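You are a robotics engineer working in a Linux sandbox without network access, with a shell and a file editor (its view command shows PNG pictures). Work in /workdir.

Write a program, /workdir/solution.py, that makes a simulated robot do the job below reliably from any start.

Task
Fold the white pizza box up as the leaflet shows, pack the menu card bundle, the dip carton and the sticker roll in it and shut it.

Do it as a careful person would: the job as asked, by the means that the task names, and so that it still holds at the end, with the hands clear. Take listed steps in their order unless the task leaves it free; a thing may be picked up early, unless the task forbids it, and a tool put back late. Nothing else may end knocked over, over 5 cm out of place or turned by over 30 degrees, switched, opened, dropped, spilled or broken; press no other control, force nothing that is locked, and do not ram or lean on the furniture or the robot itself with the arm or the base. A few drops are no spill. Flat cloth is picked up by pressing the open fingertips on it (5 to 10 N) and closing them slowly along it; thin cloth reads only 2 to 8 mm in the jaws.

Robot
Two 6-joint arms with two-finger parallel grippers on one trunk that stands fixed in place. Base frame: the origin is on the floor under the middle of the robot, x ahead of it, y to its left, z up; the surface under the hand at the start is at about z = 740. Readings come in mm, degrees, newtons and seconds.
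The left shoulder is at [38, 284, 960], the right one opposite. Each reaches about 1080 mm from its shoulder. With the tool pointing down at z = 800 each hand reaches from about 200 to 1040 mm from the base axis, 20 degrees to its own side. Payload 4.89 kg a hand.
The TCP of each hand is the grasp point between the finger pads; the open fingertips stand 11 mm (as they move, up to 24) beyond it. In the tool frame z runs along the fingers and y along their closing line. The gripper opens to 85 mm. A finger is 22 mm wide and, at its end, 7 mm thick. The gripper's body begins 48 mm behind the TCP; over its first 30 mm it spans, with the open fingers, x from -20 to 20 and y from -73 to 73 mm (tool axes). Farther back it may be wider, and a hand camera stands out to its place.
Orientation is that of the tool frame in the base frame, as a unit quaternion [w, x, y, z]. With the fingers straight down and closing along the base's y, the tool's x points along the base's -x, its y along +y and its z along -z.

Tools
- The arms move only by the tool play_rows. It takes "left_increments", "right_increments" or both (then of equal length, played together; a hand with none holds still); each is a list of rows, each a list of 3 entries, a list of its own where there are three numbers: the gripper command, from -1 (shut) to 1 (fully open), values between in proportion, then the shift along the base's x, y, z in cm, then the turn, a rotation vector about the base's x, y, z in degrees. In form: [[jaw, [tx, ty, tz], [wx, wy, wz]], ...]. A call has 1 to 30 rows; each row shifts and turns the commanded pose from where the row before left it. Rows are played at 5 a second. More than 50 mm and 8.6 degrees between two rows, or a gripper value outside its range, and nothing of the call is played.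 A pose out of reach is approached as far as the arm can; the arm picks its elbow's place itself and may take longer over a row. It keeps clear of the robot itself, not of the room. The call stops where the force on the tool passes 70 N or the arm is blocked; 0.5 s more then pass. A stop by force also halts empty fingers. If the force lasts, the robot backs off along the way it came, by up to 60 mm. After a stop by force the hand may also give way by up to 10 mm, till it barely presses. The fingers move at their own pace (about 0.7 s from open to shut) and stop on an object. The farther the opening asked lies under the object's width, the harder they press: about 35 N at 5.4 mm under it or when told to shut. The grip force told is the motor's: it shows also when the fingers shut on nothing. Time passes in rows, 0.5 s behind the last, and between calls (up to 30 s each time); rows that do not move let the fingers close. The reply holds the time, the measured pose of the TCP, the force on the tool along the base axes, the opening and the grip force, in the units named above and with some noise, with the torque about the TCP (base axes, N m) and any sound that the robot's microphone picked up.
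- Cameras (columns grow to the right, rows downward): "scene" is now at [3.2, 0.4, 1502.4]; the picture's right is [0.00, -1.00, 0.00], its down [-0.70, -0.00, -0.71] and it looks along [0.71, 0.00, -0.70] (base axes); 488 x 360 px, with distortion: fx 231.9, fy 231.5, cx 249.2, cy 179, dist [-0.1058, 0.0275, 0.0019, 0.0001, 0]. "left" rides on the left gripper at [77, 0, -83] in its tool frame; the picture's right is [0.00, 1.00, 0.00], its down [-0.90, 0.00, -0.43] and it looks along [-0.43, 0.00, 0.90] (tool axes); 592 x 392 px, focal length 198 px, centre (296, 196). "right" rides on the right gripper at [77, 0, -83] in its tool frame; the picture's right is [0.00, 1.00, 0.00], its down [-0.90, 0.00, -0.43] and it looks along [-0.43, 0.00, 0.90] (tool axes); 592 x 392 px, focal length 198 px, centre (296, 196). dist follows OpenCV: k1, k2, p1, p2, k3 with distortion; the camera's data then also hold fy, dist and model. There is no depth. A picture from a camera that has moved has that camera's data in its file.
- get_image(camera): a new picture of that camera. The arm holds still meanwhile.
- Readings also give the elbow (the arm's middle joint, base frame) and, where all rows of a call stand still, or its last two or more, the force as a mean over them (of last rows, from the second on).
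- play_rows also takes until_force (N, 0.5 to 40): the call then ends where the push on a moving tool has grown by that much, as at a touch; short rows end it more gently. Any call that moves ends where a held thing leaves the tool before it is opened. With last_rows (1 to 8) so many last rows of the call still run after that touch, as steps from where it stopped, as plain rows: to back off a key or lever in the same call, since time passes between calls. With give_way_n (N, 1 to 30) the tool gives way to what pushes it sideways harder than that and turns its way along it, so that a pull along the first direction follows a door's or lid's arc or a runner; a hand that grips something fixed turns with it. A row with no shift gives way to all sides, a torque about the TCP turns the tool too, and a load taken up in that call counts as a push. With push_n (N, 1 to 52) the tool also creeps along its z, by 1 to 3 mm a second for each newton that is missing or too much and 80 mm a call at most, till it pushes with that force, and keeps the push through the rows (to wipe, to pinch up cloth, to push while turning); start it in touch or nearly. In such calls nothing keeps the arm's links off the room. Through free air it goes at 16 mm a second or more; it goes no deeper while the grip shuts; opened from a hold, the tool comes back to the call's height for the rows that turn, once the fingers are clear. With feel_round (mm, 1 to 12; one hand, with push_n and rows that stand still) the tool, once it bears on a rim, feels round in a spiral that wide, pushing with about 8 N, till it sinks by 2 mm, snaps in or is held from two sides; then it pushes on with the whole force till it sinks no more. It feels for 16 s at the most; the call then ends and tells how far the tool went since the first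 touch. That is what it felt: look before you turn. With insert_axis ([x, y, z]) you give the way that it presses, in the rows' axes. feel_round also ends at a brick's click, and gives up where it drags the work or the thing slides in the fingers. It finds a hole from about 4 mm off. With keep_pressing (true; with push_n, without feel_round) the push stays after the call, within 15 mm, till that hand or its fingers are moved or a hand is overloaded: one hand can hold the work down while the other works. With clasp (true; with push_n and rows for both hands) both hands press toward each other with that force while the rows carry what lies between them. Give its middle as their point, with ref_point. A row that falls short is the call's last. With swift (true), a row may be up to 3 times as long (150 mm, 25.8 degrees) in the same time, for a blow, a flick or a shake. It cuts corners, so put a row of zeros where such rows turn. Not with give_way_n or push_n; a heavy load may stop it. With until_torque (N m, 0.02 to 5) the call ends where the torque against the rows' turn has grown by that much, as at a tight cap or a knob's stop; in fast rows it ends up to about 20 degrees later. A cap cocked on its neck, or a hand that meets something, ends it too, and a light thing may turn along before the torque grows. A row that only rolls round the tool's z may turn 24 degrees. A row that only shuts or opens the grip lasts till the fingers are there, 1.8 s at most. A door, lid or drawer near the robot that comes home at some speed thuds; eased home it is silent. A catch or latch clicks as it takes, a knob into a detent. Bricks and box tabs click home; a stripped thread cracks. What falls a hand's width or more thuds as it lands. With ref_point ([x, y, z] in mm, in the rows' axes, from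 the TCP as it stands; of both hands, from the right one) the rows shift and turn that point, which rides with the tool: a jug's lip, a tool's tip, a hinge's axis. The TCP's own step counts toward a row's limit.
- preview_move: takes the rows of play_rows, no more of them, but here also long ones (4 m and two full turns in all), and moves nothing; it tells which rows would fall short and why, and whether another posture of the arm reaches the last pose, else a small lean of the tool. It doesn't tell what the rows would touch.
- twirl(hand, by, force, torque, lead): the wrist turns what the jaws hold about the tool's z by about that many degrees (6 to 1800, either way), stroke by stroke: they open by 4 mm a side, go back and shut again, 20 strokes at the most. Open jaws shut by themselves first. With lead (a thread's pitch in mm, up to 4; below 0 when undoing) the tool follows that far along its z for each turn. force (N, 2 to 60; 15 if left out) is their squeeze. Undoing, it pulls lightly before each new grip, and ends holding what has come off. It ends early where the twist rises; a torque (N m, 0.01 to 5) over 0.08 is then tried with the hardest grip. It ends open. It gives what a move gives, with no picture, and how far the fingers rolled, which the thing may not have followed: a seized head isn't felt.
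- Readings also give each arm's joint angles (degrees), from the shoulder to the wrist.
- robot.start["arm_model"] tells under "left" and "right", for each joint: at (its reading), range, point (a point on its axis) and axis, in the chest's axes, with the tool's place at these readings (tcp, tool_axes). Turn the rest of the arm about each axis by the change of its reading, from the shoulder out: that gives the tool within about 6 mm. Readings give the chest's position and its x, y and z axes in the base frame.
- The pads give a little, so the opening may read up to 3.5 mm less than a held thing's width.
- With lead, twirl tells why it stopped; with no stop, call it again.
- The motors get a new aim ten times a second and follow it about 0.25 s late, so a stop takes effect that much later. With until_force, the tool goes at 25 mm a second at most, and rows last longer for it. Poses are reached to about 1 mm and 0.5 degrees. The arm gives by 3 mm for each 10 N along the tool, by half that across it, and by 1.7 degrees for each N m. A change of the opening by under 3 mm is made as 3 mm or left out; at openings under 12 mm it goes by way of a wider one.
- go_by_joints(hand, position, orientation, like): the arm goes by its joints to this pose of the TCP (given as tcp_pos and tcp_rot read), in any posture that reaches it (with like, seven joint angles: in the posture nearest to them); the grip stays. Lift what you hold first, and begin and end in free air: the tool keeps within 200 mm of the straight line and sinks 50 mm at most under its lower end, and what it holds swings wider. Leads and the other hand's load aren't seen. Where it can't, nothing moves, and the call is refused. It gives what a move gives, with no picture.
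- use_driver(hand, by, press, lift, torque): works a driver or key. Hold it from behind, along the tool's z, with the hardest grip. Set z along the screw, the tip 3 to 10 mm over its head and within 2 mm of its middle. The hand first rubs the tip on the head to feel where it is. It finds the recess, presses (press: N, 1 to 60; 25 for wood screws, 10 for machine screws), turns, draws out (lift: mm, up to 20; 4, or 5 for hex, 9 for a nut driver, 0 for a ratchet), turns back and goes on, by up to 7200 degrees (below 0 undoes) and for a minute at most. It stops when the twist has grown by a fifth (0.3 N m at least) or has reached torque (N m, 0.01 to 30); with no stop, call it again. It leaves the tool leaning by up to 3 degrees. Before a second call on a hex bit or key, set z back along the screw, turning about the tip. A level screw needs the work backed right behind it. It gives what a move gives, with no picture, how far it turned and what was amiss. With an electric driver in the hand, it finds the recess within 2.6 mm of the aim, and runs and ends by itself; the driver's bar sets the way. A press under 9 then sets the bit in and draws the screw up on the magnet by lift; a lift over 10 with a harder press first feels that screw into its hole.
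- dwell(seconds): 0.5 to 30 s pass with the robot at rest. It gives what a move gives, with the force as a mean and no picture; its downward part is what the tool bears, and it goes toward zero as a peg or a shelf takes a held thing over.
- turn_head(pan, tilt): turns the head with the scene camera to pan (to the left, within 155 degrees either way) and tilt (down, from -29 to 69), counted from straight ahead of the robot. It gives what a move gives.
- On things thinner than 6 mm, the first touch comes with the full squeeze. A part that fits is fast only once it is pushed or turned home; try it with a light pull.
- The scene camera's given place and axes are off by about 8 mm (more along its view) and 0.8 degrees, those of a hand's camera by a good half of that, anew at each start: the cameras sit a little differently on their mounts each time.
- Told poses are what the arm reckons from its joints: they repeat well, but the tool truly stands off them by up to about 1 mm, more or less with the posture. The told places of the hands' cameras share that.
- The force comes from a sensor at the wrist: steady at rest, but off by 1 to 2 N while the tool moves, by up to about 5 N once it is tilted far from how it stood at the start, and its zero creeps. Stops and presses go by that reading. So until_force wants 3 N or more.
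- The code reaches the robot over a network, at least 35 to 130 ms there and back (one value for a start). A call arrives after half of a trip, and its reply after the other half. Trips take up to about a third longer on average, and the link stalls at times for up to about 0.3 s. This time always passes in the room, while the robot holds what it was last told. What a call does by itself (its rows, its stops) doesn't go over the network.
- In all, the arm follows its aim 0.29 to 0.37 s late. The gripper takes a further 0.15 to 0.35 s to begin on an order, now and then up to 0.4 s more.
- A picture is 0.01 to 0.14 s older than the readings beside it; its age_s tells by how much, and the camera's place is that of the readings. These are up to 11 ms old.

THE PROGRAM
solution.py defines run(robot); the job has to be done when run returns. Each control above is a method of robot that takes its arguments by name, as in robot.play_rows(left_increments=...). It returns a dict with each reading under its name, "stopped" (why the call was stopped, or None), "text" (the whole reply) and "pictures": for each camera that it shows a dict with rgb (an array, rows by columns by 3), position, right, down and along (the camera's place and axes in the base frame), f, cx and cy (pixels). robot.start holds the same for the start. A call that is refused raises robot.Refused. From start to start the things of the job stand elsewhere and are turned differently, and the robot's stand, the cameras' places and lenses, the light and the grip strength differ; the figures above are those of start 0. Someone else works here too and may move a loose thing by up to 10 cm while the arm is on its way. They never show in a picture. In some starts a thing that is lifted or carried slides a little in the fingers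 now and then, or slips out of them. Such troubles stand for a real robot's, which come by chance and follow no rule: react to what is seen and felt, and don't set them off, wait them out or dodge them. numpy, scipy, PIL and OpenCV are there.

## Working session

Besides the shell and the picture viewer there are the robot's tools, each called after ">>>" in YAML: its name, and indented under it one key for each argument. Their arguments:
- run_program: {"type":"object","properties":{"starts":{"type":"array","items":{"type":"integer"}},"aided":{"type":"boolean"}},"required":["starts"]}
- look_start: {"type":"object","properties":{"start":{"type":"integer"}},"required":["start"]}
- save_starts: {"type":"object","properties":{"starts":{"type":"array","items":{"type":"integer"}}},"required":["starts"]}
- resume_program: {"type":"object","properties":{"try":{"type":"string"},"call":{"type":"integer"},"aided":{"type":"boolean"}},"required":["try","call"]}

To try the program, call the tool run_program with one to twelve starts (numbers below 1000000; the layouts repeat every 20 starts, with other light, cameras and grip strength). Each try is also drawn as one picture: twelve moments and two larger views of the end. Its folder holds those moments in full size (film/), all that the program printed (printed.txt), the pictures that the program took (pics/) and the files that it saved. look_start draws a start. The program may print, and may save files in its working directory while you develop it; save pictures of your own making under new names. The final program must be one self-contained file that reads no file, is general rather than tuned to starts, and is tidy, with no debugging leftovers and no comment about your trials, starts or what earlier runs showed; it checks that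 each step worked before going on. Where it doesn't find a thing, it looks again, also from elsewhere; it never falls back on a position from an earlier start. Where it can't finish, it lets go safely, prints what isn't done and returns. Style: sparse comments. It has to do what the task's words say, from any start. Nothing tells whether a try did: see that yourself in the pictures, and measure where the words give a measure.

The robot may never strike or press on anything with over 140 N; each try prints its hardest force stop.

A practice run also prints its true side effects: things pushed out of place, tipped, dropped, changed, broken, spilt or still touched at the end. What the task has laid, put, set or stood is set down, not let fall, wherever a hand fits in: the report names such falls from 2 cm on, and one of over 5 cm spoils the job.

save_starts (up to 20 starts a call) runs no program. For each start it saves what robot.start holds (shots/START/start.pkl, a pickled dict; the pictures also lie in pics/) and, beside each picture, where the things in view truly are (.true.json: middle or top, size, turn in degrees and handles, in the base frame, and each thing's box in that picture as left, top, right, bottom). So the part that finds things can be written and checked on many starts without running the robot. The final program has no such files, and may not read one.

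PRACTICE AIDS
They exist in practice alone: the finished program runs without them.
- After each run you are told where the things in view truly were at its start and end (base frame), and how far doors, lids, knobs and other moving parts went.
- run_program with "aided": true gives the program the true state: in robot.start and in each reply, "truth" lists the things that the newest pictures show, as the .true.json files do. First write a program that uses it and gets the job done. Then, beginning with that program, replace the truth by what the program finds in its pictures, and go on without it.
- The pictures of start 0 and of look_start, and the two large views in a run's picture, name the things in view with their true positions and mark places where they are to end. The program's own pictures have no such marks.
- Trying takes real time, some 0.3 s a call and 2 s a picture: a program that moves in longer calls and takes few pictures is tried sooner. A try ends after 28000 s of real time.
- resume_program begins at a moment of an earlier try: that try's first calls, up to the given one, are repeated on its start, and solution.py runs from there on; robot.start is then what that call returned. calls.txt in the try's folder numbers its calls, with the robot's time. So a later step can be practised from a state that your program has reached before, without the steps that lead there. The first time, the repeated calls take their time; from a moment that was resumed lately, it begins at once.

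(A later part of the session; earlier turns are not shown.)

>>> run_program:
  starts: [3]
  aided: true

```text
start 3: the program ran to its end; ended at 20 s after 21 calls; force stops 0; side effects: none; picture: runs/002_start3/film.png
truly, at the start (base frame, mm): white pizza box middle [557.0, 7.0, 741.0], turned 0.0 degrees; menu card bundle middle [640.0, 438.0, 749.0], turned -67.0 degrees; white pizza box inside top [557.0, 8.0, 743.0], turned 0.0 degrees; dip carton middle [514.0, -328.0, 752.0], turned -14.0 degrees; sticker roll middle [740.0, -170.0, 751.0], turned 114.0 degrees; white pizza box inner wall middle [557.0, -171.0, 741.0], turned to -0.0 degrees (shut 90.0, open 0.0); white pizza box wall top middle [557.0, -141.0, 741.0], turned to -0.0 degrees (shut 90.0, open 0.0); white pizza box front wall middle [557.0, -112.0, 741.0], turned to -0.0 degrees (shut 90.0, open 0.0); white pizza box left front ear middle [444.0, -110.0, 741.0], turned to -0.0 degrees (shut 90.0, open 0.0); white pizza box right front ear middle [670.0, -111.0, 741.0], turned to -0.0 degrees (shut 90.0, open 0.0); white pizza box right lid wing middle [661.0, 241.0, 741.0], turned to 0.0 degrees (shut 90.0, open 0.0); white pizza box lid middle [558.0, 238.0, 741.0], turned to 0.0 degrees (shut 90.0, open 0.0); white pizza box lid flap middle [559.0, 346.0, 741.0], turned to 0.0 degrees (shut 90.0, open 0.0); white pizza box right back ear middle [671.0, 124.0, 741.0], turned to 0.0 degrees (shut 90.0, open 0.0); leaflet middle [879.0, 122.0, 873.0], turned -92.0 degrees; white pizza box back wall middle [558.0, 125.0, 741.0], turned to -0.0 degrees (shut 90.0, open 0.0)
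truly, at the end (base frame, mm): white pizza box middle [557.0, 7.0, 741.0], turned 0.0 degrees; menu card bundle middle [640.0, 438.0, 749.0], turned -67.0 degrees; white pizza box inside top [557.0, 8.0, 743.0], turned 0.0 degrees; dip carton middle [514.0, -328.0, 752.0], turned -14.0 degrees; sticker roll middle [740.0, -170.0, 751.0], turned 114.0 degrees; white pizza box right front ear middle [670.0, -111.0, 741.0], turned to -0.0 degrees (shut 90.0, open 0.0); white pizza box front wall middle [557.0, -112.0, 741.0], turned to -0.0 degrees (shut 90.0, open 0.0); white pizza box wall top middle [557.0, -141.0, 741.0], turned to -0.0 degrees (shut 90.0, open 0.0); white pizza box inner wall middle [557.0, -171.0, 741.0], turned to -0.0 degrees (shut 90.0, open 0.0); white pizza box right side middle [671.0, 6.0, 741.0], turned to 0.0 degrees (shut 90.0, open 0.0); white pizza box left front ear middle [444.0, -110.0, 741.0], turned to -0.0 degrees (shut 90.0, open 0.0); white pizza box left side middle [444.0, 7.0, 741.0], turned to 0.0 degrees (shut 90.0, open 0.0); white pizza box right back ear middle [671.0, 124.0, 741.0], turned to 0.0 degrees (shut 90.0, open 0.0); white pizza box back wall middle [558.0, 125.0, 741.0], turned to -0.0 degrees (shut 90.0, open 0.0); white pizza box left back ear middle [445.0, 125.0, 741.0], turned to 0.0 degrees (shut 90.0, open 0.0); leaflet middle [879.0, 122.0, 873.0], turned -92.0 degrees
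truly, parts that move: white pizza box inner wall turns from 90 (shut) to 0 (open) degrees: -0 at the start, -0 to -0 on the way, -0 at the end; white pizza box wall top turns from 90 (shut) to 0 (open) degrees: -0 at the start, -0 to -0 on the way, -0 at the end; white pizza box front wall turns from 90 (shut) to 0 (open) degrees: -0 at the start, -0 to -0 on the way, -0 at the end; white pizza box left front ear turns from 90 (shut) to 0 (open) degrees: -0 at the start, -0 to -0 on the way, -0 at the end; white pizza box right front ear turns from 90 (shut) to 0 (open) degrees: -0 at the start, -0 to -0 on the way, -0 at the end; white pizza box right lid wing turns from 90 (shut) to 0 (open) degrees: 0 at the start, 0 to 0 on the way, 0 at the end; white pizza box lid turns from 90 (shut) to 0 (open) degrees: 0 at the start, 0 to 0 on the way, 0 at the end; white pizza box lid flap turns from 90 (shut) to 0 (open) degrees: 0 at the start, 0 to 0 on the way, 0 at the end
centre': [740.0, -170.0, 751.0], 'size': [52.0, 52.0, 22.0], 'yaw': 114.0, 'tilt': 0, 'foot_top_z': [740.0, 762.0]}, {'name': 'white pizza box right front ear', 'centre': [670.0, -111.0, 741.0], 'handles': [[666.0, -134.0, 741.0]], 'moves': 'turns', 'axis': [-1.0, 0.0, 0.0], 'pivot': [671.0, -82.0, 741.0], 'now': -0.0, 'shut_open': [90.0, 0.0]}, {'name': 'white pizza box front wall', 'centre': [557.0, -112.0, 741.0], 'moves': 'turns', 'axis': [-1.0, 0.0, 0.0], 'pivot': [557.0, -85.0, 741.0], 'now': -0.0, 'shut_open': [90.0, 0.0]}, {'name': 'white pizza box wall top', 'centre': [557.0, -141.0, 741.0], 'moves': 'turns', 'axis': [-1.0, 0.0, 0.0], 'pivot': [557.0, -138.0, 741.0], 'now': -0.0, 'shut_open': [90.0, 0.0]}, {'name': 'white pizza box inner wall', 'centre': [557.0, -171.0, 741.0], 'handles': [[557.0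, -189.0, 741.0]], 'moves': 'turns', 'axis': [-1.0, 0.0, 0.0], 'pivot': [557.0, -145.0, 741.0], 'now': -0.0, 'shut_open': [90.0, 0.0]}, {'name': 'white pizza box right side', 'centre': [671.0, 6.0, 741.0], 'moves': 'turns', 'axis': [0.0, -1.0, 0.0], 'pivot': [644.0, 6.0, 741.0], 'now': 0.0, 'shut_open': [90.0, 0.0]}, {'name': 'white pizza box left front ear', 'centre': [444.0, -110.0, 741.0], 'handles': [[454.0, -133.0, 741.0]], 'moves': 'turns', 'axis': [-1.0, 0.0, 0.0], 'pivot': [443.0, -81.0, 741.0], 'now': -0.0, 'shut_open': [90.0, 0.0]}, {'name': 'white pizza box left side', 'centre': [444.0, 7.0, 741.0], 'moves': 'turns', 'axis': [0.0, 1.0, 0.0], 'pivot': [471.0, 7.0, 741.0], 'now': 0.0, 'shut_open': [90.0, 0.0]}, {'name': 'white pizza box right back ear', 'centre': [671.0, 124.0, 741.0], 'handles': [[667.0, 146.0, 741.0]], 'moves': 'turns', 'axis': [1.0, 0.0, 0.0], 'pivot': [672.0, 94.0, 741.0], 'now': 0.0, 'shut_open': [90.0, 0.0]}, {'name': 'white pizza box back wall', 'centre': [558.0, 125.0, 741.0], 'moves': 'turns', 'axis': [1.0, 0.0, 0.0], 'pivot': [558.0, 98.0, 741.0], 'now': -0.0, 'shut_open': [90.0, 0.0]}, {'name': 'white pizza box left back ear', 'centre': [445.0, 125.0, 741.0], 'handles': [[456.0, 147.0, 741.0]], 'moves': 'turns', 'axis': [1.0, 0.0, 0.0], 'pivot': [444.0, 95.0, 741.0], 'now': 0.0, 'shut_open': [90.0, 0.0]}, {'name': 'leaflet', 'centre': [879.0, 122.0, 873.0], 'size': [420.0, 193.0, 265.0], 'yaw': -92.0, 'tilt': 0, 'foot_top_z': [740.0, 1005.0]}, {'name': 'white pizza box lid', 'centre': [558.0, 238.0, 741.0], 'moves': 'turns', 'axis': [1.0, 0.0, 0.0], 'pivot': [558.0, 151.0, 741.0], 'now': 0.0, 'shut_open': [90.0, 0.0]}]
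```

```bash
cd /workdir; ls runs/002_start3 runs/002_start3/*/; head -c 2500 runs/002_start3/printed.txt; cat runs/002_start3/calls.txt
```

```text
runs/002_start3:
calls.txt
film
film.png
pics
printed.txt
solution.py

runs/002_start3/film/:
00_0s.png
01_0s.png
02_6s.png
03_6s.png
04_11s.png
05_11s.png
06_16s.png
07_16s.png
08_20s.png
09_20s.png
10_20s.png
11_20s.png

runs/002_start3/pics/:
000_left.json
000_left.png
000_right.json
000_right.png
000_scene.json
000_scene.png
003_left.json
003_left.png
006_left.json
006_left.png
008_left.json
008_left.png
010_left.json
010_left.png
013_left.json
013_left.png
016_left.json
016_left.png
019_left.json
019_left.png
021_left.json
021_left.png
023_left.json
023_left.png
024_scene.json
024_scene.png
['Refused', 'start']
t: 1.7
left_tcp_pos: [643.5, 279.0, 1072.6]
left_tcp_rot: [0.0, 0.0, 1.0, -0.001]
left_force: [0.0, -1.5, -0.4]
left_wrist_torque: [0.22, 0.0, -0.01]
left_width: 85.3
left_finger_force: 0.0
left_joint angles: [0.7, 13.3, 0.0, 85.4, 98.6, 89.9, 0.7]
left_elbow: [157.0, 412.2, 1373.9]
right_tcp_pos: [449.4, -350.3, 1099.9]
right_tcp_rot: [0.003, 0.001, 1.0, 0.001]
right_force: [0.0, -0.2, -0.2]
right_wrist_torque: [0.01, 0.01, -0.02]
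right_width: 85.3
right_finger_force: 0.1
right_joint angles: [-9.7, -16.4, 0.0, 110.2, 94.1, 89.9, -9.7]
right_elbow: [-57.2, -392.7, 1368.1]
right joints allow a turn about the tool's z of: [180.0, -160.0]
chest position: [-0.2, -0.0, 960.1]
chest axes: [[1.0, -0.0001, 0.0], [0.0001, 1.0, 0.0], [0.0, 0.0, 1.0]]
head pan, tilt: [4.2, 51.5]
[] ['stopped', 'text', 't', 'left_tcp_pos', 'left_tcp_rot', 'left_force', 'left_wrist_torque', 'left_width', 'left_finger_force', 'left_joint angles', 'left_elbow', 'right_tcp_pos', 'right_tcp_rot', 'right_force', 'right_wrist_torque', 'right_width', 'right_finger_force', 'right_joint angles', 'right_elbow', "right joints allow a turn about the tool's z of", 'chest position', 'chest axes', 'head pan, tilt', 'truth', 'pictures']
t: 4.4
left_tcp_pos: [639.8, 122.2, 959.9]
left_tcp_rot: [0.607, 0.0, 0.794, 0.0]
left_force: [1.8, 3.1, -0.2]
left_wrist_torque: [-0.14, 0.04, -0.39]
left_width: 85.3
left_finger_force: 0.0
left_joint angles: [23.6, 38.5, 0.0, 120.0, 232.0, 112.8, 6.5]
left_elbow: [299.9, 306.8, 1292.9]
right_tcp_pos: [449.4, -350.3, 1099.9]
right_tcp_rot: [0.001, 0.001, 1.0, 0.0]
right_force: [0.2, -0.2, -0.4]
right_wrist_torque: [0.03, 0.03, -0.01]
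right_width: 85.3
right_finger_force: 0.1
right_joint angles: [-9.6, -16.3, 0.0, 110.1, 93.9, 90.0, -9.6]
right_elbow: [-57.2, -392.7, 1368.1]
left joints allow a turn about the tool's z of: [180.0, -160.0]
chest position: [-0.1, -0.1, 960.1]
chest axes: [[1.0, -0.0001, -0.0001], [0.0001, 1.0, 0.0001], [0.0001, -0.0001, 1.0]]
head pan, tilt: [4.2, 51.5]
[] ['stopped', 'text', 't', 'left_tcp_pos', 'left_tcp_rot', 'left_force', 'left_wrist_torque', 'left_width', 'left_finger_force', 'left_joint angles', 'left_elbow', 'right_tcp_pos', 'right_tcp_rot', 'right_force', 'right_wrist_torque', 'right_width', 'right_finger_force', 'right_joint angles', 'right_elbow', "left joints allow a turn about the tool's z of", 'chest position', 'chest axes', 'head pan, tilt', 'truth', 'pictures']
taken
dict_keys(['stopped', 'text', 'taken1 1.7 s play_rows
2 4.4 s play_rows
3 4.4 s get_image
4 5.9 s play_rows
5 5.9 s get_image
6 7.8 s play_rows
7 7.9 s get_image
8 8.9 s play_rows
9 9.0 s get_image
10 10.9 s play_rows
11 10.9 s get_image
12 13.6 s play_rows
13 14.7 s play_rows
14 14.8 s get_image
15 16.4 s play_rows
16 16.4 s get_image
17 18.6 s play_rows
18 18.6 s get_image
19 19.9 s play_rows
20 20.0 s get_image
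21 20.0 s get_image
```

View /workdir/runs/002_start3/film.png

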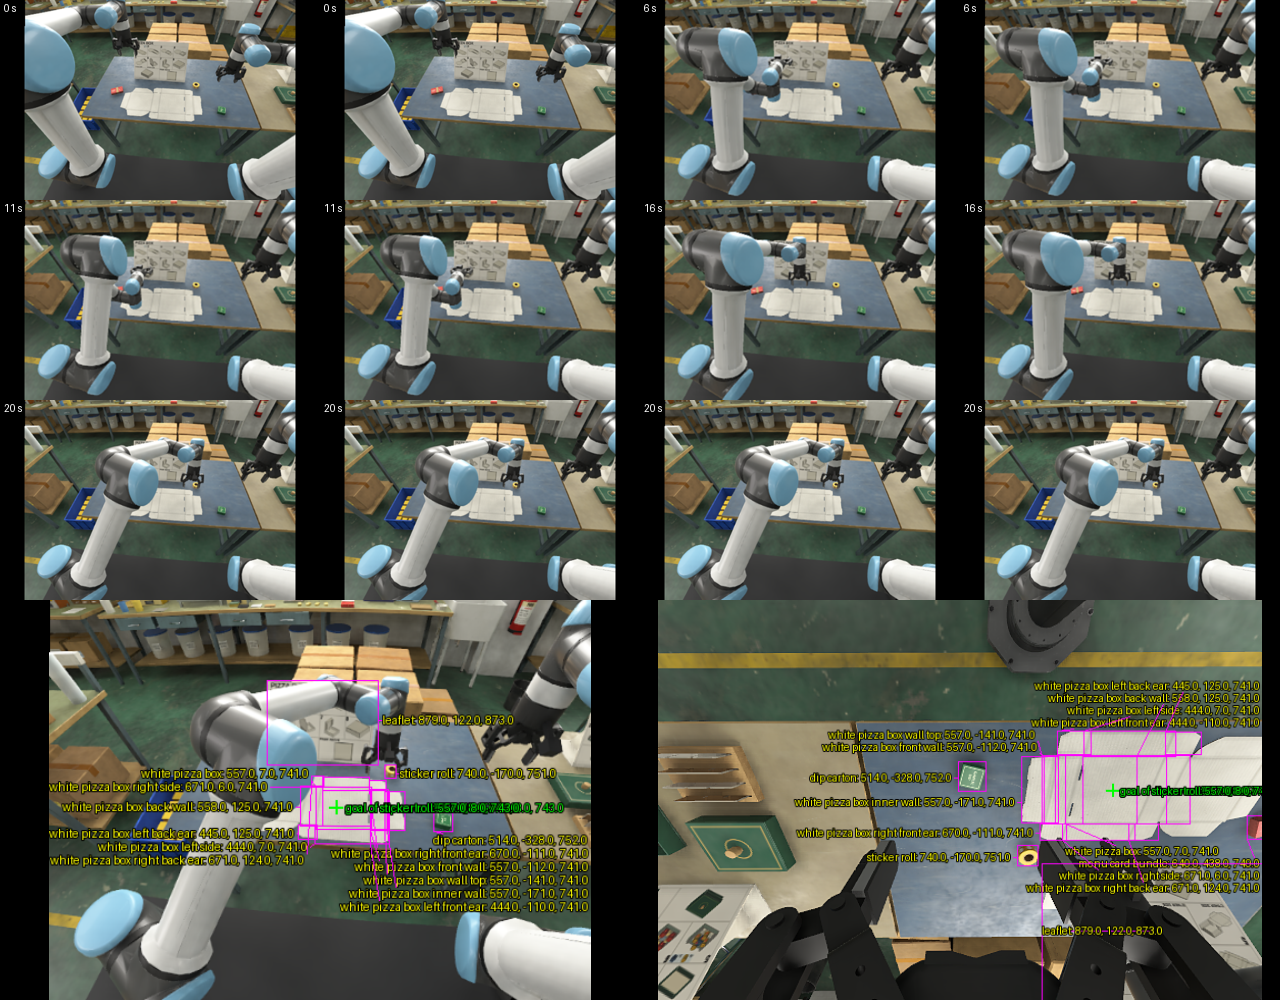

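```bash
cd /workdir; python3 - <<'E'
import cv2, numpy as np
ims=[cv2.rotate(cv2.imread(f'runs/002_start3/pics/{n:03d}_left.png'),cv2.ROTATE_180) for n in (6,8,13,10)]
M=np.vstack([np.hstack(ims[:2]),np.hstack(ims[2:])])
cv2.imwrite('tmp/a.png',cv2.resize(M,None,fx=1.4,fy=1.4,interpolation=cv2.INTER_CUBIC))
E
```

```text
(no output)
```

View /workdir/tmp/a.png

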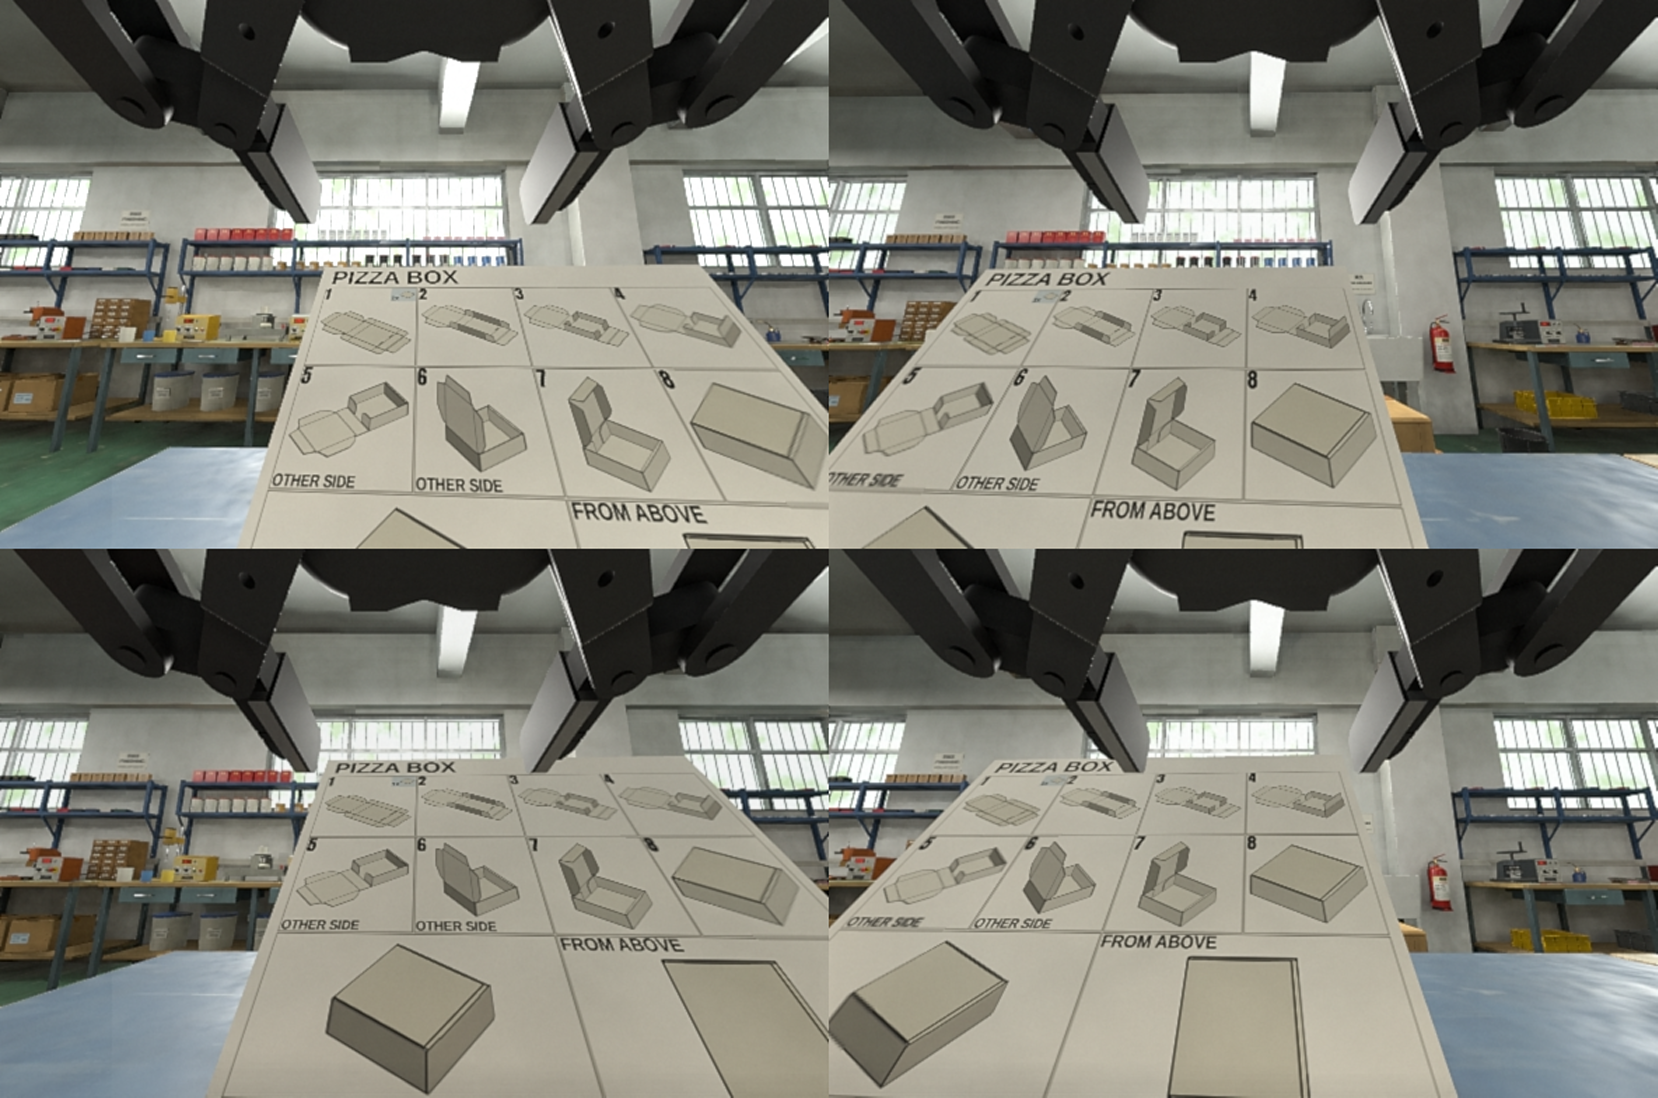

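```bash
cd /workdir; python3 - <<'E'
import cv2, numpy as np, json
im=cv2.rotate(cv2.imread(f'runs/002_start3/pics/006_left.png'),cv2.ROTATE_180)[185:370,180:440]
im2=cv2.rotate(cv2.imread(f'runs/002_start3/pics/008_left.png'),cv2.ROTATE_180)[185:370,150:410]
M=np.vstack([im,im2])
cv2.imwrite('tmp/a.png',cv2.resize(M,None,fx=4,fy=4,interpolation=cv2.INTER_CUBIC))
# ortho
def ortho(n,z=743,x0=400,x1=720,y0=-220,y1=390,s=2.5):
    im=cv2.imread(f'runs/002_start3/pics/{n:03d}_left.png'); c=json.load(open(f'runs/002_start3/pics/{n:03d}_left.json'))
    X,Y=np.meshgrid(np.arange(x1,x0,-1/s),np.arange(y1,y0,-1/s),indexing='ij')
    P=np.stack([X,Y,np.full_like(X,z)],-1)-c['position']
    d=P@c['along']; u=P@c['right']/d*c['f']+c['cx']; v=P@c['down']/d*c['f']+c['cy']
    return cv2.remap(im,u.astype('f4'),v.astype('f4'),cv2.INTER_CUBIC)
cv2.imwrite('tmp/b.png',np.vstack([ortho(16),ortho(21)]))
E
```

```text
(no output)
```

View /workdir/tmp/a.png

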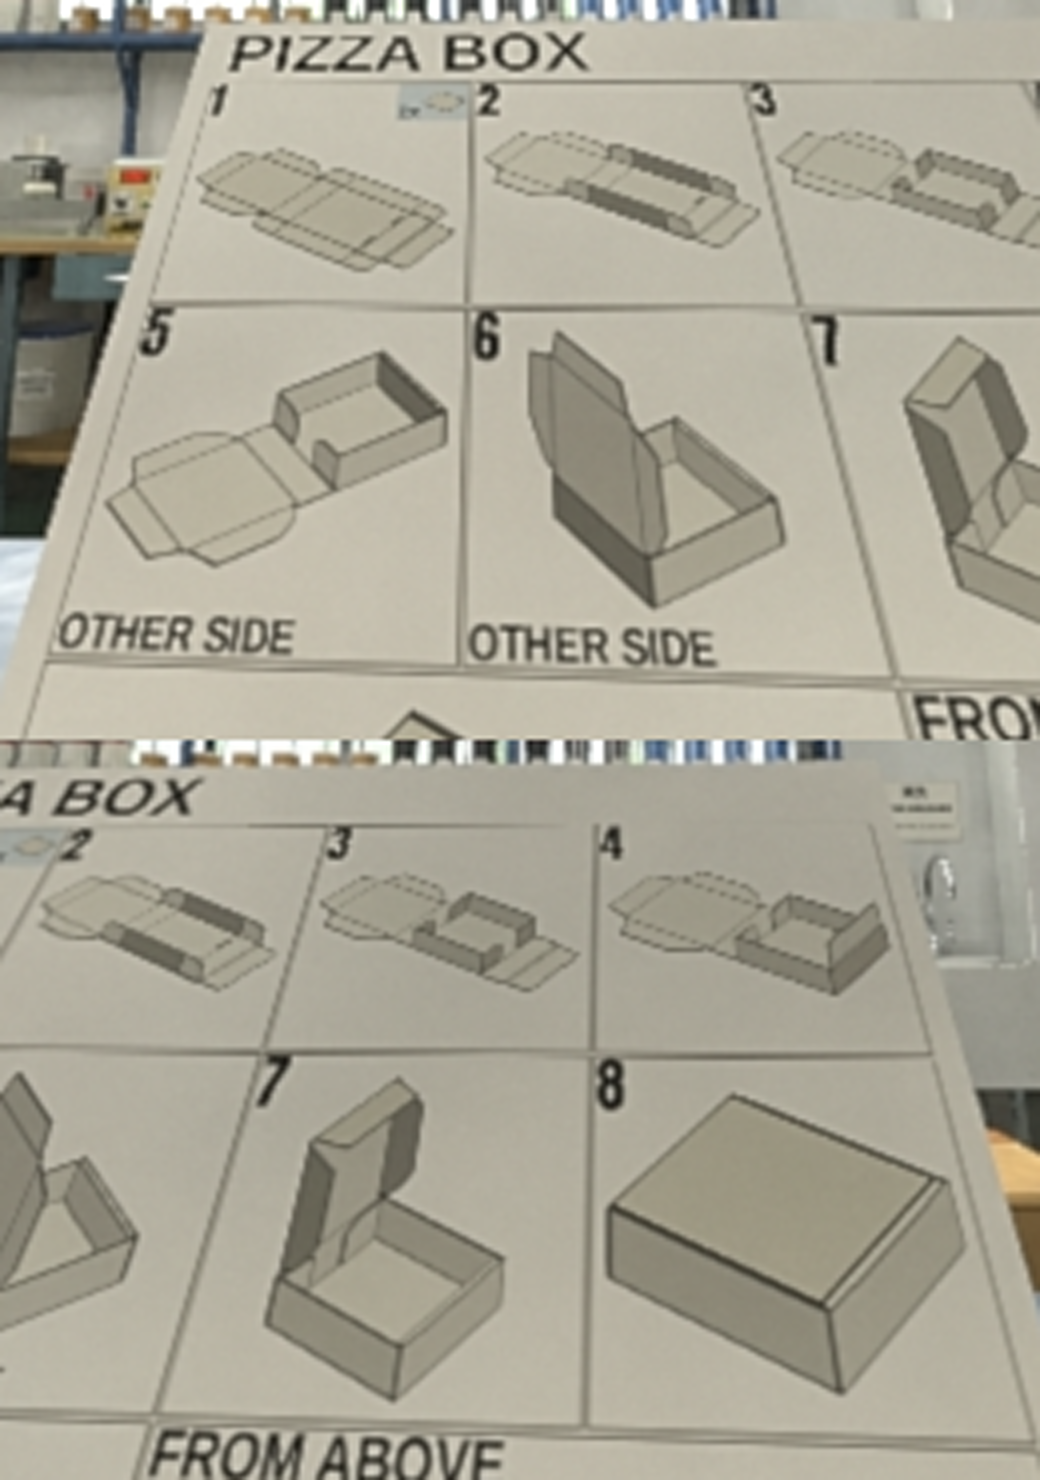

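View /workdir/tmp/b.png

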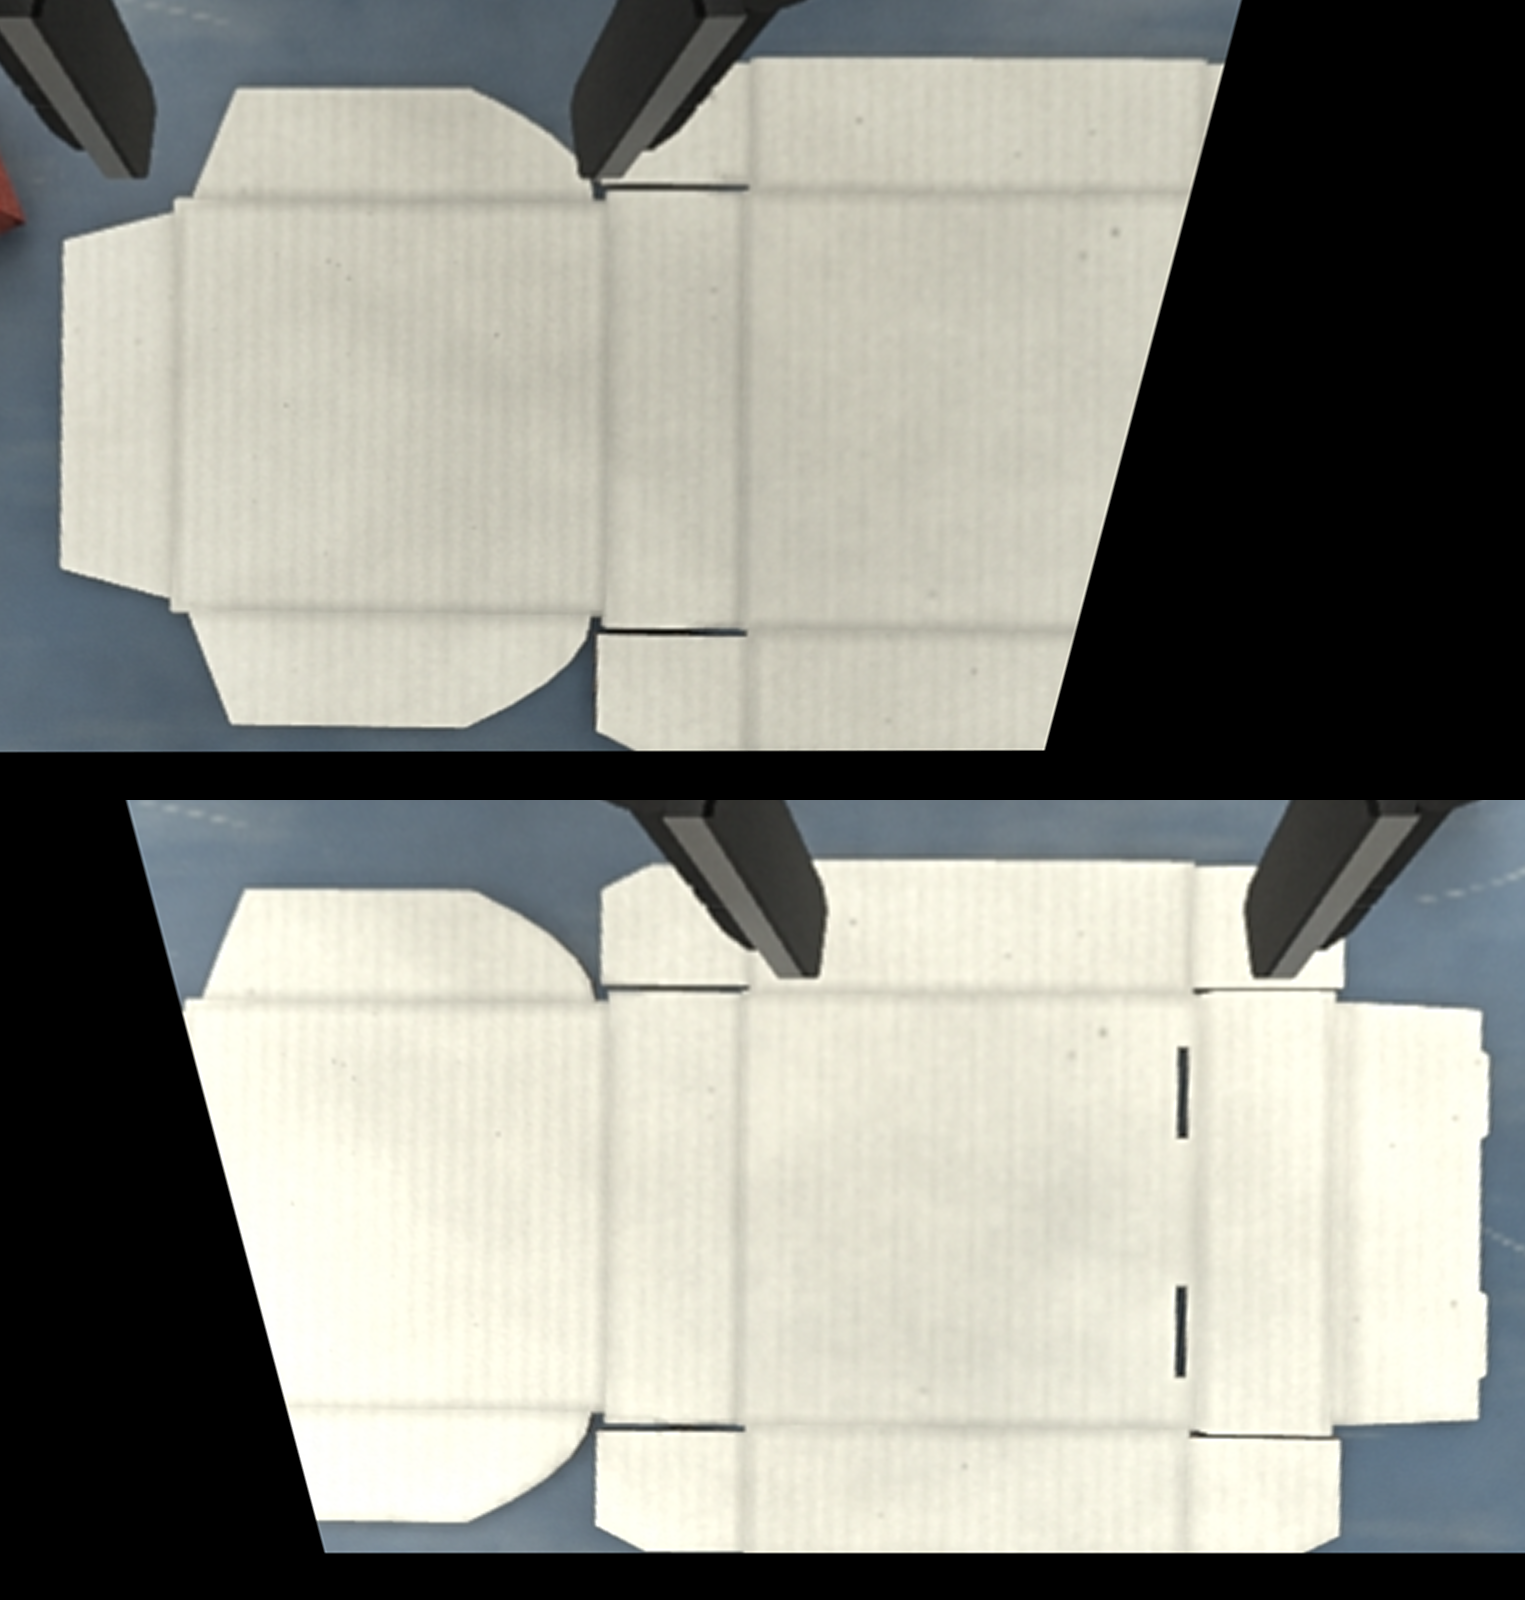

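```bash
cd /workdir; mkdir -p dev; cat > dev/lib0.py <<'E'
import numpy as np, cv2, time, pickle
from scipy.spatial.transform import Rotation as Rot
np.set_printoptions(precision=1,suppress=True,linewidth=200)
def q2R(q): return Rot.from_quat([q[1],q[2],q[3],q[0]]).as_matrix()
DOWN=np.array([[-1.,0,0],[0,1,0],[0,0,-1]])
def rz(a): return Rot.from_euler('z',a,degrees=True).as_matrix()
def ry(a): return Rot.from_euler('y',a,degrees=True).as_matrix()
def rx(a): return Rot.from_euler('x',a,degrees=True).as_matrix()
A=lambda *a: np.array(a,float)
HANDS=('left','right')
class Rig:
    def __init__(s,robot):
        s.robot=robot; s.r=robot.start
        s.jaw={h:float(np.clip(s.r[h+'_width']/42.5-1,-1,1)) for h in HANDS}
        s.cmd={h:s.pose(h) for h in HANDS}
        s.T={}; s.note(s.r)
    def note(s,r):
        if 'left_tcp_pos' in r: s.r=r
        for t in r.get('truth') or []: s.T[t['name'].replace('white pizza box ','')]=t
        s.seen=[t['name'].replace('white pizza box ','') for t in r.get('truth') or []]
    def pose(s,h): return np.array(s.r[h+'_tcp_pos']),q2R(s.r[h+'_tcp_rot'])
    def force(s,h): return np.array(s.r[h+'_force'])
    def pic(s,c):
        r=s.robot.get_image(camera=c); s.note(r); return r['pictures'][c]
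    def rows(s,h,path,step,turn):
        p0,R0=s.cmd[h]; jaw=s.jaw[h]; rows=[]
        for w in path:
            p,R=np.array(w[0],float),w[1]
            if len(w)>2 and w[2] is not None: jaw=w[2]
            d=p-p0; v=Rot.from_matrix(R@R0.T).as_rotvec(degrees=True)
            n=int(max(1,np.ceil(np.linalg.norm(d)/step-1e-6),np.ceil(np.linalg.norm(v)/turn-1e-6)))
            rows+=[[float(jaw),[float(x) for x in d/n/10],[float(x) for x in v/n]]]*n
            p0,R0=p,R
        s.cmd[h]=(p0,R0); s.jaw[h]=jaw
        return rows
    def go(s,step=40,turn=8,**kw):
        paths={h:kw.pop(h) for h in HANDS if h in kw}
        rows={h:s.rows(h,p,step,turn) for h,p in paths.items()}
        n=max(len(r) for r in rows.values())
        for h in rows: rows[h]+=[[s.jaw[h],[0,0,0],[0,0,0]]]*(n-len(rows[h]))
        for i in range(0,n,30):
            r=s.robot.play_rows(**{h+'_increments':rows[h][i:i+30] for h in rows},**kw); s.note(r)
            if r['stopped']:
                print('STOP',r['stopped'])
                for h in rows: s.cmd[h]=s.pose(h)
                break
        extra=[l for l in r['text'].split('\n') if not l.startswith(('left_','right_','t:','chest','head','left joints','right joints'))]
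        if extra: print('  >>',extra)
        return r
    def show(s,tag='',hands=HANDS):
        print(tag,'t',s.r['t'],*[f"| {h[0]} p{s.pose(h)[0]} e{s.pose(h)[0]-s.cmd[h][0]} F{s.force(h)} w{s.r[h+'_width']}" for h in hands])
    def angles(s):
        b=s.T.get('white pizza box')
        print('    box',b['centre'],b['yaw'],b['tilt'],{''.join(w[0] for w in n.split()) if n!='lid' else n:s.T[n]['now'] for n in sorted(s.seen) if 'now' in s.T[n]})
E
cat > dev/e1.py <<'E'
def run(robot):
    g=Rig(robot)
    # look at the right hand with the left camera
    g.go(right=[([520,-60,950],DOWN,1)], left=[([560,330,1000],DOWN)])
    Rl=rx(-75)@rz(-90)@DOWN
    g.go(left=[([520,200,1040],rx(-65)@rz(-90)@DOWN)]); g.show('a'); g.pic('left')
    g.go(right=[([520,-60,950],rz(90)@DOWN,1)]); g.show(); g.pic('left')
    g.go(right=[([520,-60,950],rz(90)@DOWN,-1)]*6); g.show(); g.pic('left')
    g.go(right=[([520,-60,950],rz(0)@DOWN,-1)]); g.show(); g.pic('left')
    g.go(left=[([560,330,1000],DOWN)])
    for jaw in (-1,-0.5,0,0.5,1):
        g.go(right=[([560,-270,800],DOWN,jaw)]*5)
        g.go(right=[([560,-270,770],DOWN)])
        g.show('above',['right'])
        r=g.go(right=[([560,-270,745],DOWN)],step=1,until_force=4); g.show('touch',['right'])
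        p=g.pose('right')[0]
        g.go(right=[g.cmd['right']]*3); g.show('still',['right'])
        g.go(right=[(p-[0,0,3],DOWN)]); g.show('press',['right'])
        g.go(right=[g.cmd['right']]*3); g.show('still',['right'])
        g.go(right=[(p+[0,0,20],DOWN)]); g.show('up',['right'])
    print(r['text'])
    g.angles()
E
cat dev/lib0.py dev/e1.py > solution.py
```

```text
(no output)
```

>>> run_program:
  starts: [3]
  aided: true

```text
start 3: the program ran to its end; ended at 69 s after 45 calls; force stops 0; side effects: none; picture: runs/003_start3/film.png
truly, at the start (base frame, mm): white pizza box middle [557.0, 7.0, 741.0], turned 0.0 degrees; menu card bundle middle [640.0, 438.0, 749.0], turned -67.0 degrees; white pizza box inside top [557.0, 8.0, 743.0], turned 0.0 degrees; dip carton middle [514.0, -328.0, 752.0], turned -14.0 degrees; sticker roll middle [740.0, -170.0, 751.0], turned 114.0 degrees; white pizza box inner wall middle [557.0, -171.0, 741.0], turned to -0.0 degrees (shut 90.0, open 0.0); white pizza box wall top middle [557.0, -141.0, 741.0], turned to -0.0 degrees (shut 90.0, open 0.0); white pizza box front wall middle [557.0, -112.0, 741.0], turned to -0.0 degrees (shut 90.0, open 0.0); white pizza box left front ear middle [444.0, -110.0, 741.0], turned to -0.0 degrees (shut 90.0, open 0.0); white pizza box right front ear middle [670.0, -111.0, 741.0], turned to -0.0 degrees (shut 90.0, open 0.0); white pizza box right lid wing middle [661.0, 241.0, 741.0], turned to 0.0 degrees (shut 90.0, open 0.0); white pizza box lid middle [558.0, 238.0, 741.0], turned to 0.0 degrees (shut 90.0, open 0.0); white pizza box lid flap middle [559.0, 346.0, 741.0], turned to 0.0 degrees (shut 90.0, open 0.0); white pizza box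 right back ear middle [671.0, 124.0, 741.0], turned to 0.0 degrees (shut 90.0, open 0.0); leaflet middle [879.0, 122.0, 873.0], turned -92.0 degrees; white pizza box back wall middle [558.0, 125.0, 741.0], turned to -0.0 degrees (shut 90.0, open 0.0)
truly, at the end (base frame, mm): white pizza box middle [557.0, 7.0, 741.0], turned 0.0 degrees; menu card bundle middle [640.0, 438.0, 749.0], turned -67.0 degrees; white pizza box inside top [557.0, 8.0, 743.0], turned 0.0 degrees; dip carton middle [514.0, -328.0, 752.0], turned -14.0 degrees; sticker roll middle [740.0, -170.0, 751.0], turned 114.0 degrees; white pizza box inner wall middle [557.0, -171.0, 741.0], turned to -0.0 degrees (shut 90.0, open 0.0); white pizza box wall top middle [557.0, -141.0, 741.0], turned to -0.0 degrees (shut 90.0, open 0.0); white pizza box front wall middle [557.0, -112.0, 741.0], turned to -0.0 degrees (shut 90.0, open 0.0); white pizza box right front ear middle [670.0, -111.0, 741.0], turned to -0.0 degrees (shut 90.0, open 0.0); white pizza box left front ear middle [444.0, -110.0, 741.0], turned to -0.0 degrees (shut 90.0, open 0.0); white pizza box lid flap middle [559.0, 346.0, 741.0], turned to 0.0 degrees (shut 90.0, open 0.0); white pizza box lid middle [558.0, 238.0, 741.0], turned to 0.0 degrees (shut 90.0, open 0.0); white pizza box right lid wing middle [661.0, 241.0, 741.0], turned to 0.0 degrees (shut 90.0, open 0.0); white pizza box left lid wing middle [456.0, 242.0, 741.0], turned to 0.0 degrees (shut 90.0, open 0.0); white pizza box right side middle [671.0, 6.0, 741.0], turned to 0.0 degrees (shut 90.0, open 0.0); white pizza box left side middle [444.0, 7.0, 741.0], turned to 0.0 degrees (shut 90.0, open 0.0)
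truly, parts that move: white pizza box inner wall turns from 90 (shut) to 0 (open) degrees: -0 at the start, -0 to -0 on the way, -0 at the end; white pizza box wall top turns from 90 (shut) to 0 (open) degrees: -0 at the start, -0 to -0 on the way, -0 at the end; white pizza box front wall turns from 90 (shut) to 0 (open) degrees: -0 at the start, -0 to -0 on the way, -0 at the end; white pizza box left front ear turns from 90 (shut) to 0 (open) degrees: -0 at the start, -0 to -0 on the way, -0 at the end; white pizza box right front ear turns from 90 (shut) to 0 (open) degrees: -0 at the start, -0 to -0 on the way, -0 at the end; white pizza box right lid wing turns from 90 (shut) to 0 (open) degrees: 0 at the start, 0 to 0 on the way, 0 at the end; white pizza box lid turns from 90 (shut) to 0 (open) degrees: 0 at the start, 0 to 0 on the way, 0 at the end; white pizza box lid flap turns from 90 (shut) to 0 (open) degrees: 0 at the start, 0 to 0 on the way, 0 at the end
 as the tool got
  >> ["stopped in row 14 (right hand): the force on the tool changed by as much as was asked; the commanded pose now lies on the row's line, as far along as the tool got"]
touch t 53.0 | r p[ 560.2 -269.8  758.6] e[0. 0. 0.] F[-0.3  0.2  0.6] w64.0
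still t 54.4 | r p[ 560.2 -269.8  758.6] e[0. 0. 0.] F[-0.2  0.1  0.4] w64.0
press t 55.3 | r p[ 560.2 -269.7  758.4] e[0.  0.1 2.8] F[-2.3 -0.2  7.3] w64.5
still t 56.5 | r p[ 560.2 -269.7  758.4] e[0.  0.1 2.8] F[-2.4 -0.1  7.6] w64.5
up t 57.4 | r p[ 559.8 -270.   778.4] e[-0.4 -0.2 -0.2] F[-0.4  0.  -0.5] w64.0
above t 60.0 | r p[ 560.2 -270.5  769.9] e[ 0.2 -0.5 -0.1] F[0.1 0.1 0.3] w84.8
STOP stopped in row 21 (right hand): the force on the tool changed by as much as was asked; the commanded pose now lies on the row's line, as far along as the tool got
  >> ["stopped in row 21 (right hand): the force on the tool changed by as much as was asked; the commanded pose now lies on the row's line, as far along as the tool got"]
touch t 64.7 | r p[ 560.2 -270.2  751.5] e[0. 0. 0.] F[-0.5  0.4  0.5] w84.8
still t 65.9 | r p[ 560.3 -270.2  751.5] e[0.1 0.  0. ] F[-0.1  0.3  0.2] w84.8
press t 66.8 | r p[ 560.3 -270.1  751.3] e[0.1 0.1 2.8] F[-1.9  0.1  7.3] w85.6
still t 68.1 | r p[ 560.3 -270.1  751.3] e[0.1 0.1 2.8] F[-2.   0.3  7.2] w85.6
up t 69.0 | r p[ 559.5 -270.3  771.5] e[-0.7 -0.1  0. ] F[ 0.1  0.1 -0.6] w84.8
t: 64.7
left_tcp_pos: [560.0, 329.8, 999.6]
left_tcp_rot: [-0.001, -0.001, 1.0, 0.003]
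left_force: [-0.5, -0.1, -0.5]
left_wrist_torque: [0.01, -0.08, 0.0]
left_width: 85.3
left_finger_force: 0.2
left_joint angles: [-4.9, 3.4, 0.0, 107.9, 111.2, 90.3, -4.9]
left_elbow: [86.0, 414.8, 1384.0]
right_tcp_pos: [560.2, -270.2, 751.5]
right_tcp_rot: [0.0, 0.0, 1.0, 0.0]
right_force: [-0.5, 0.4, 0.5]
right_wrist_torque: [-0.07, -0.06, 0.02]
right_width: 84.8
right_finger_force: 0.6
right_joint angles: [1.8, 29.0, 0.0, 120.6, 149.5, 90.0, 1.8]
right_elbow: [266.0, -405.9, 1332.0]
right joints allow a turn about the tool's z of: [170.0, -170.0]
chest position: [-0.2, -0.0, 960.1]
chest axes: [[1.0, 0.0, 0.0], [0.0, 1.0, 0.0], [0.0, 0.0, 1.0]]
head pan, tilt: [4.2, 51.5]
stopped in row 21 (right hand): the force on the tool changed by as much as was asked; the commanded pose now lies on the row's line, as far along as the tool got
    box [557.0, 7.0, 741.0] 0.0 0 {'fw': -0.0, 'iw': -0.0, 'lfe': -0.0, 'llw': 0.0, 'ls': 0.0, 'lid': 0.0, 'lf': 0.0, 'rfe': -0.0, 'rlw': 0.0, 'rs': 0.0, 'wt': -0.0}
```

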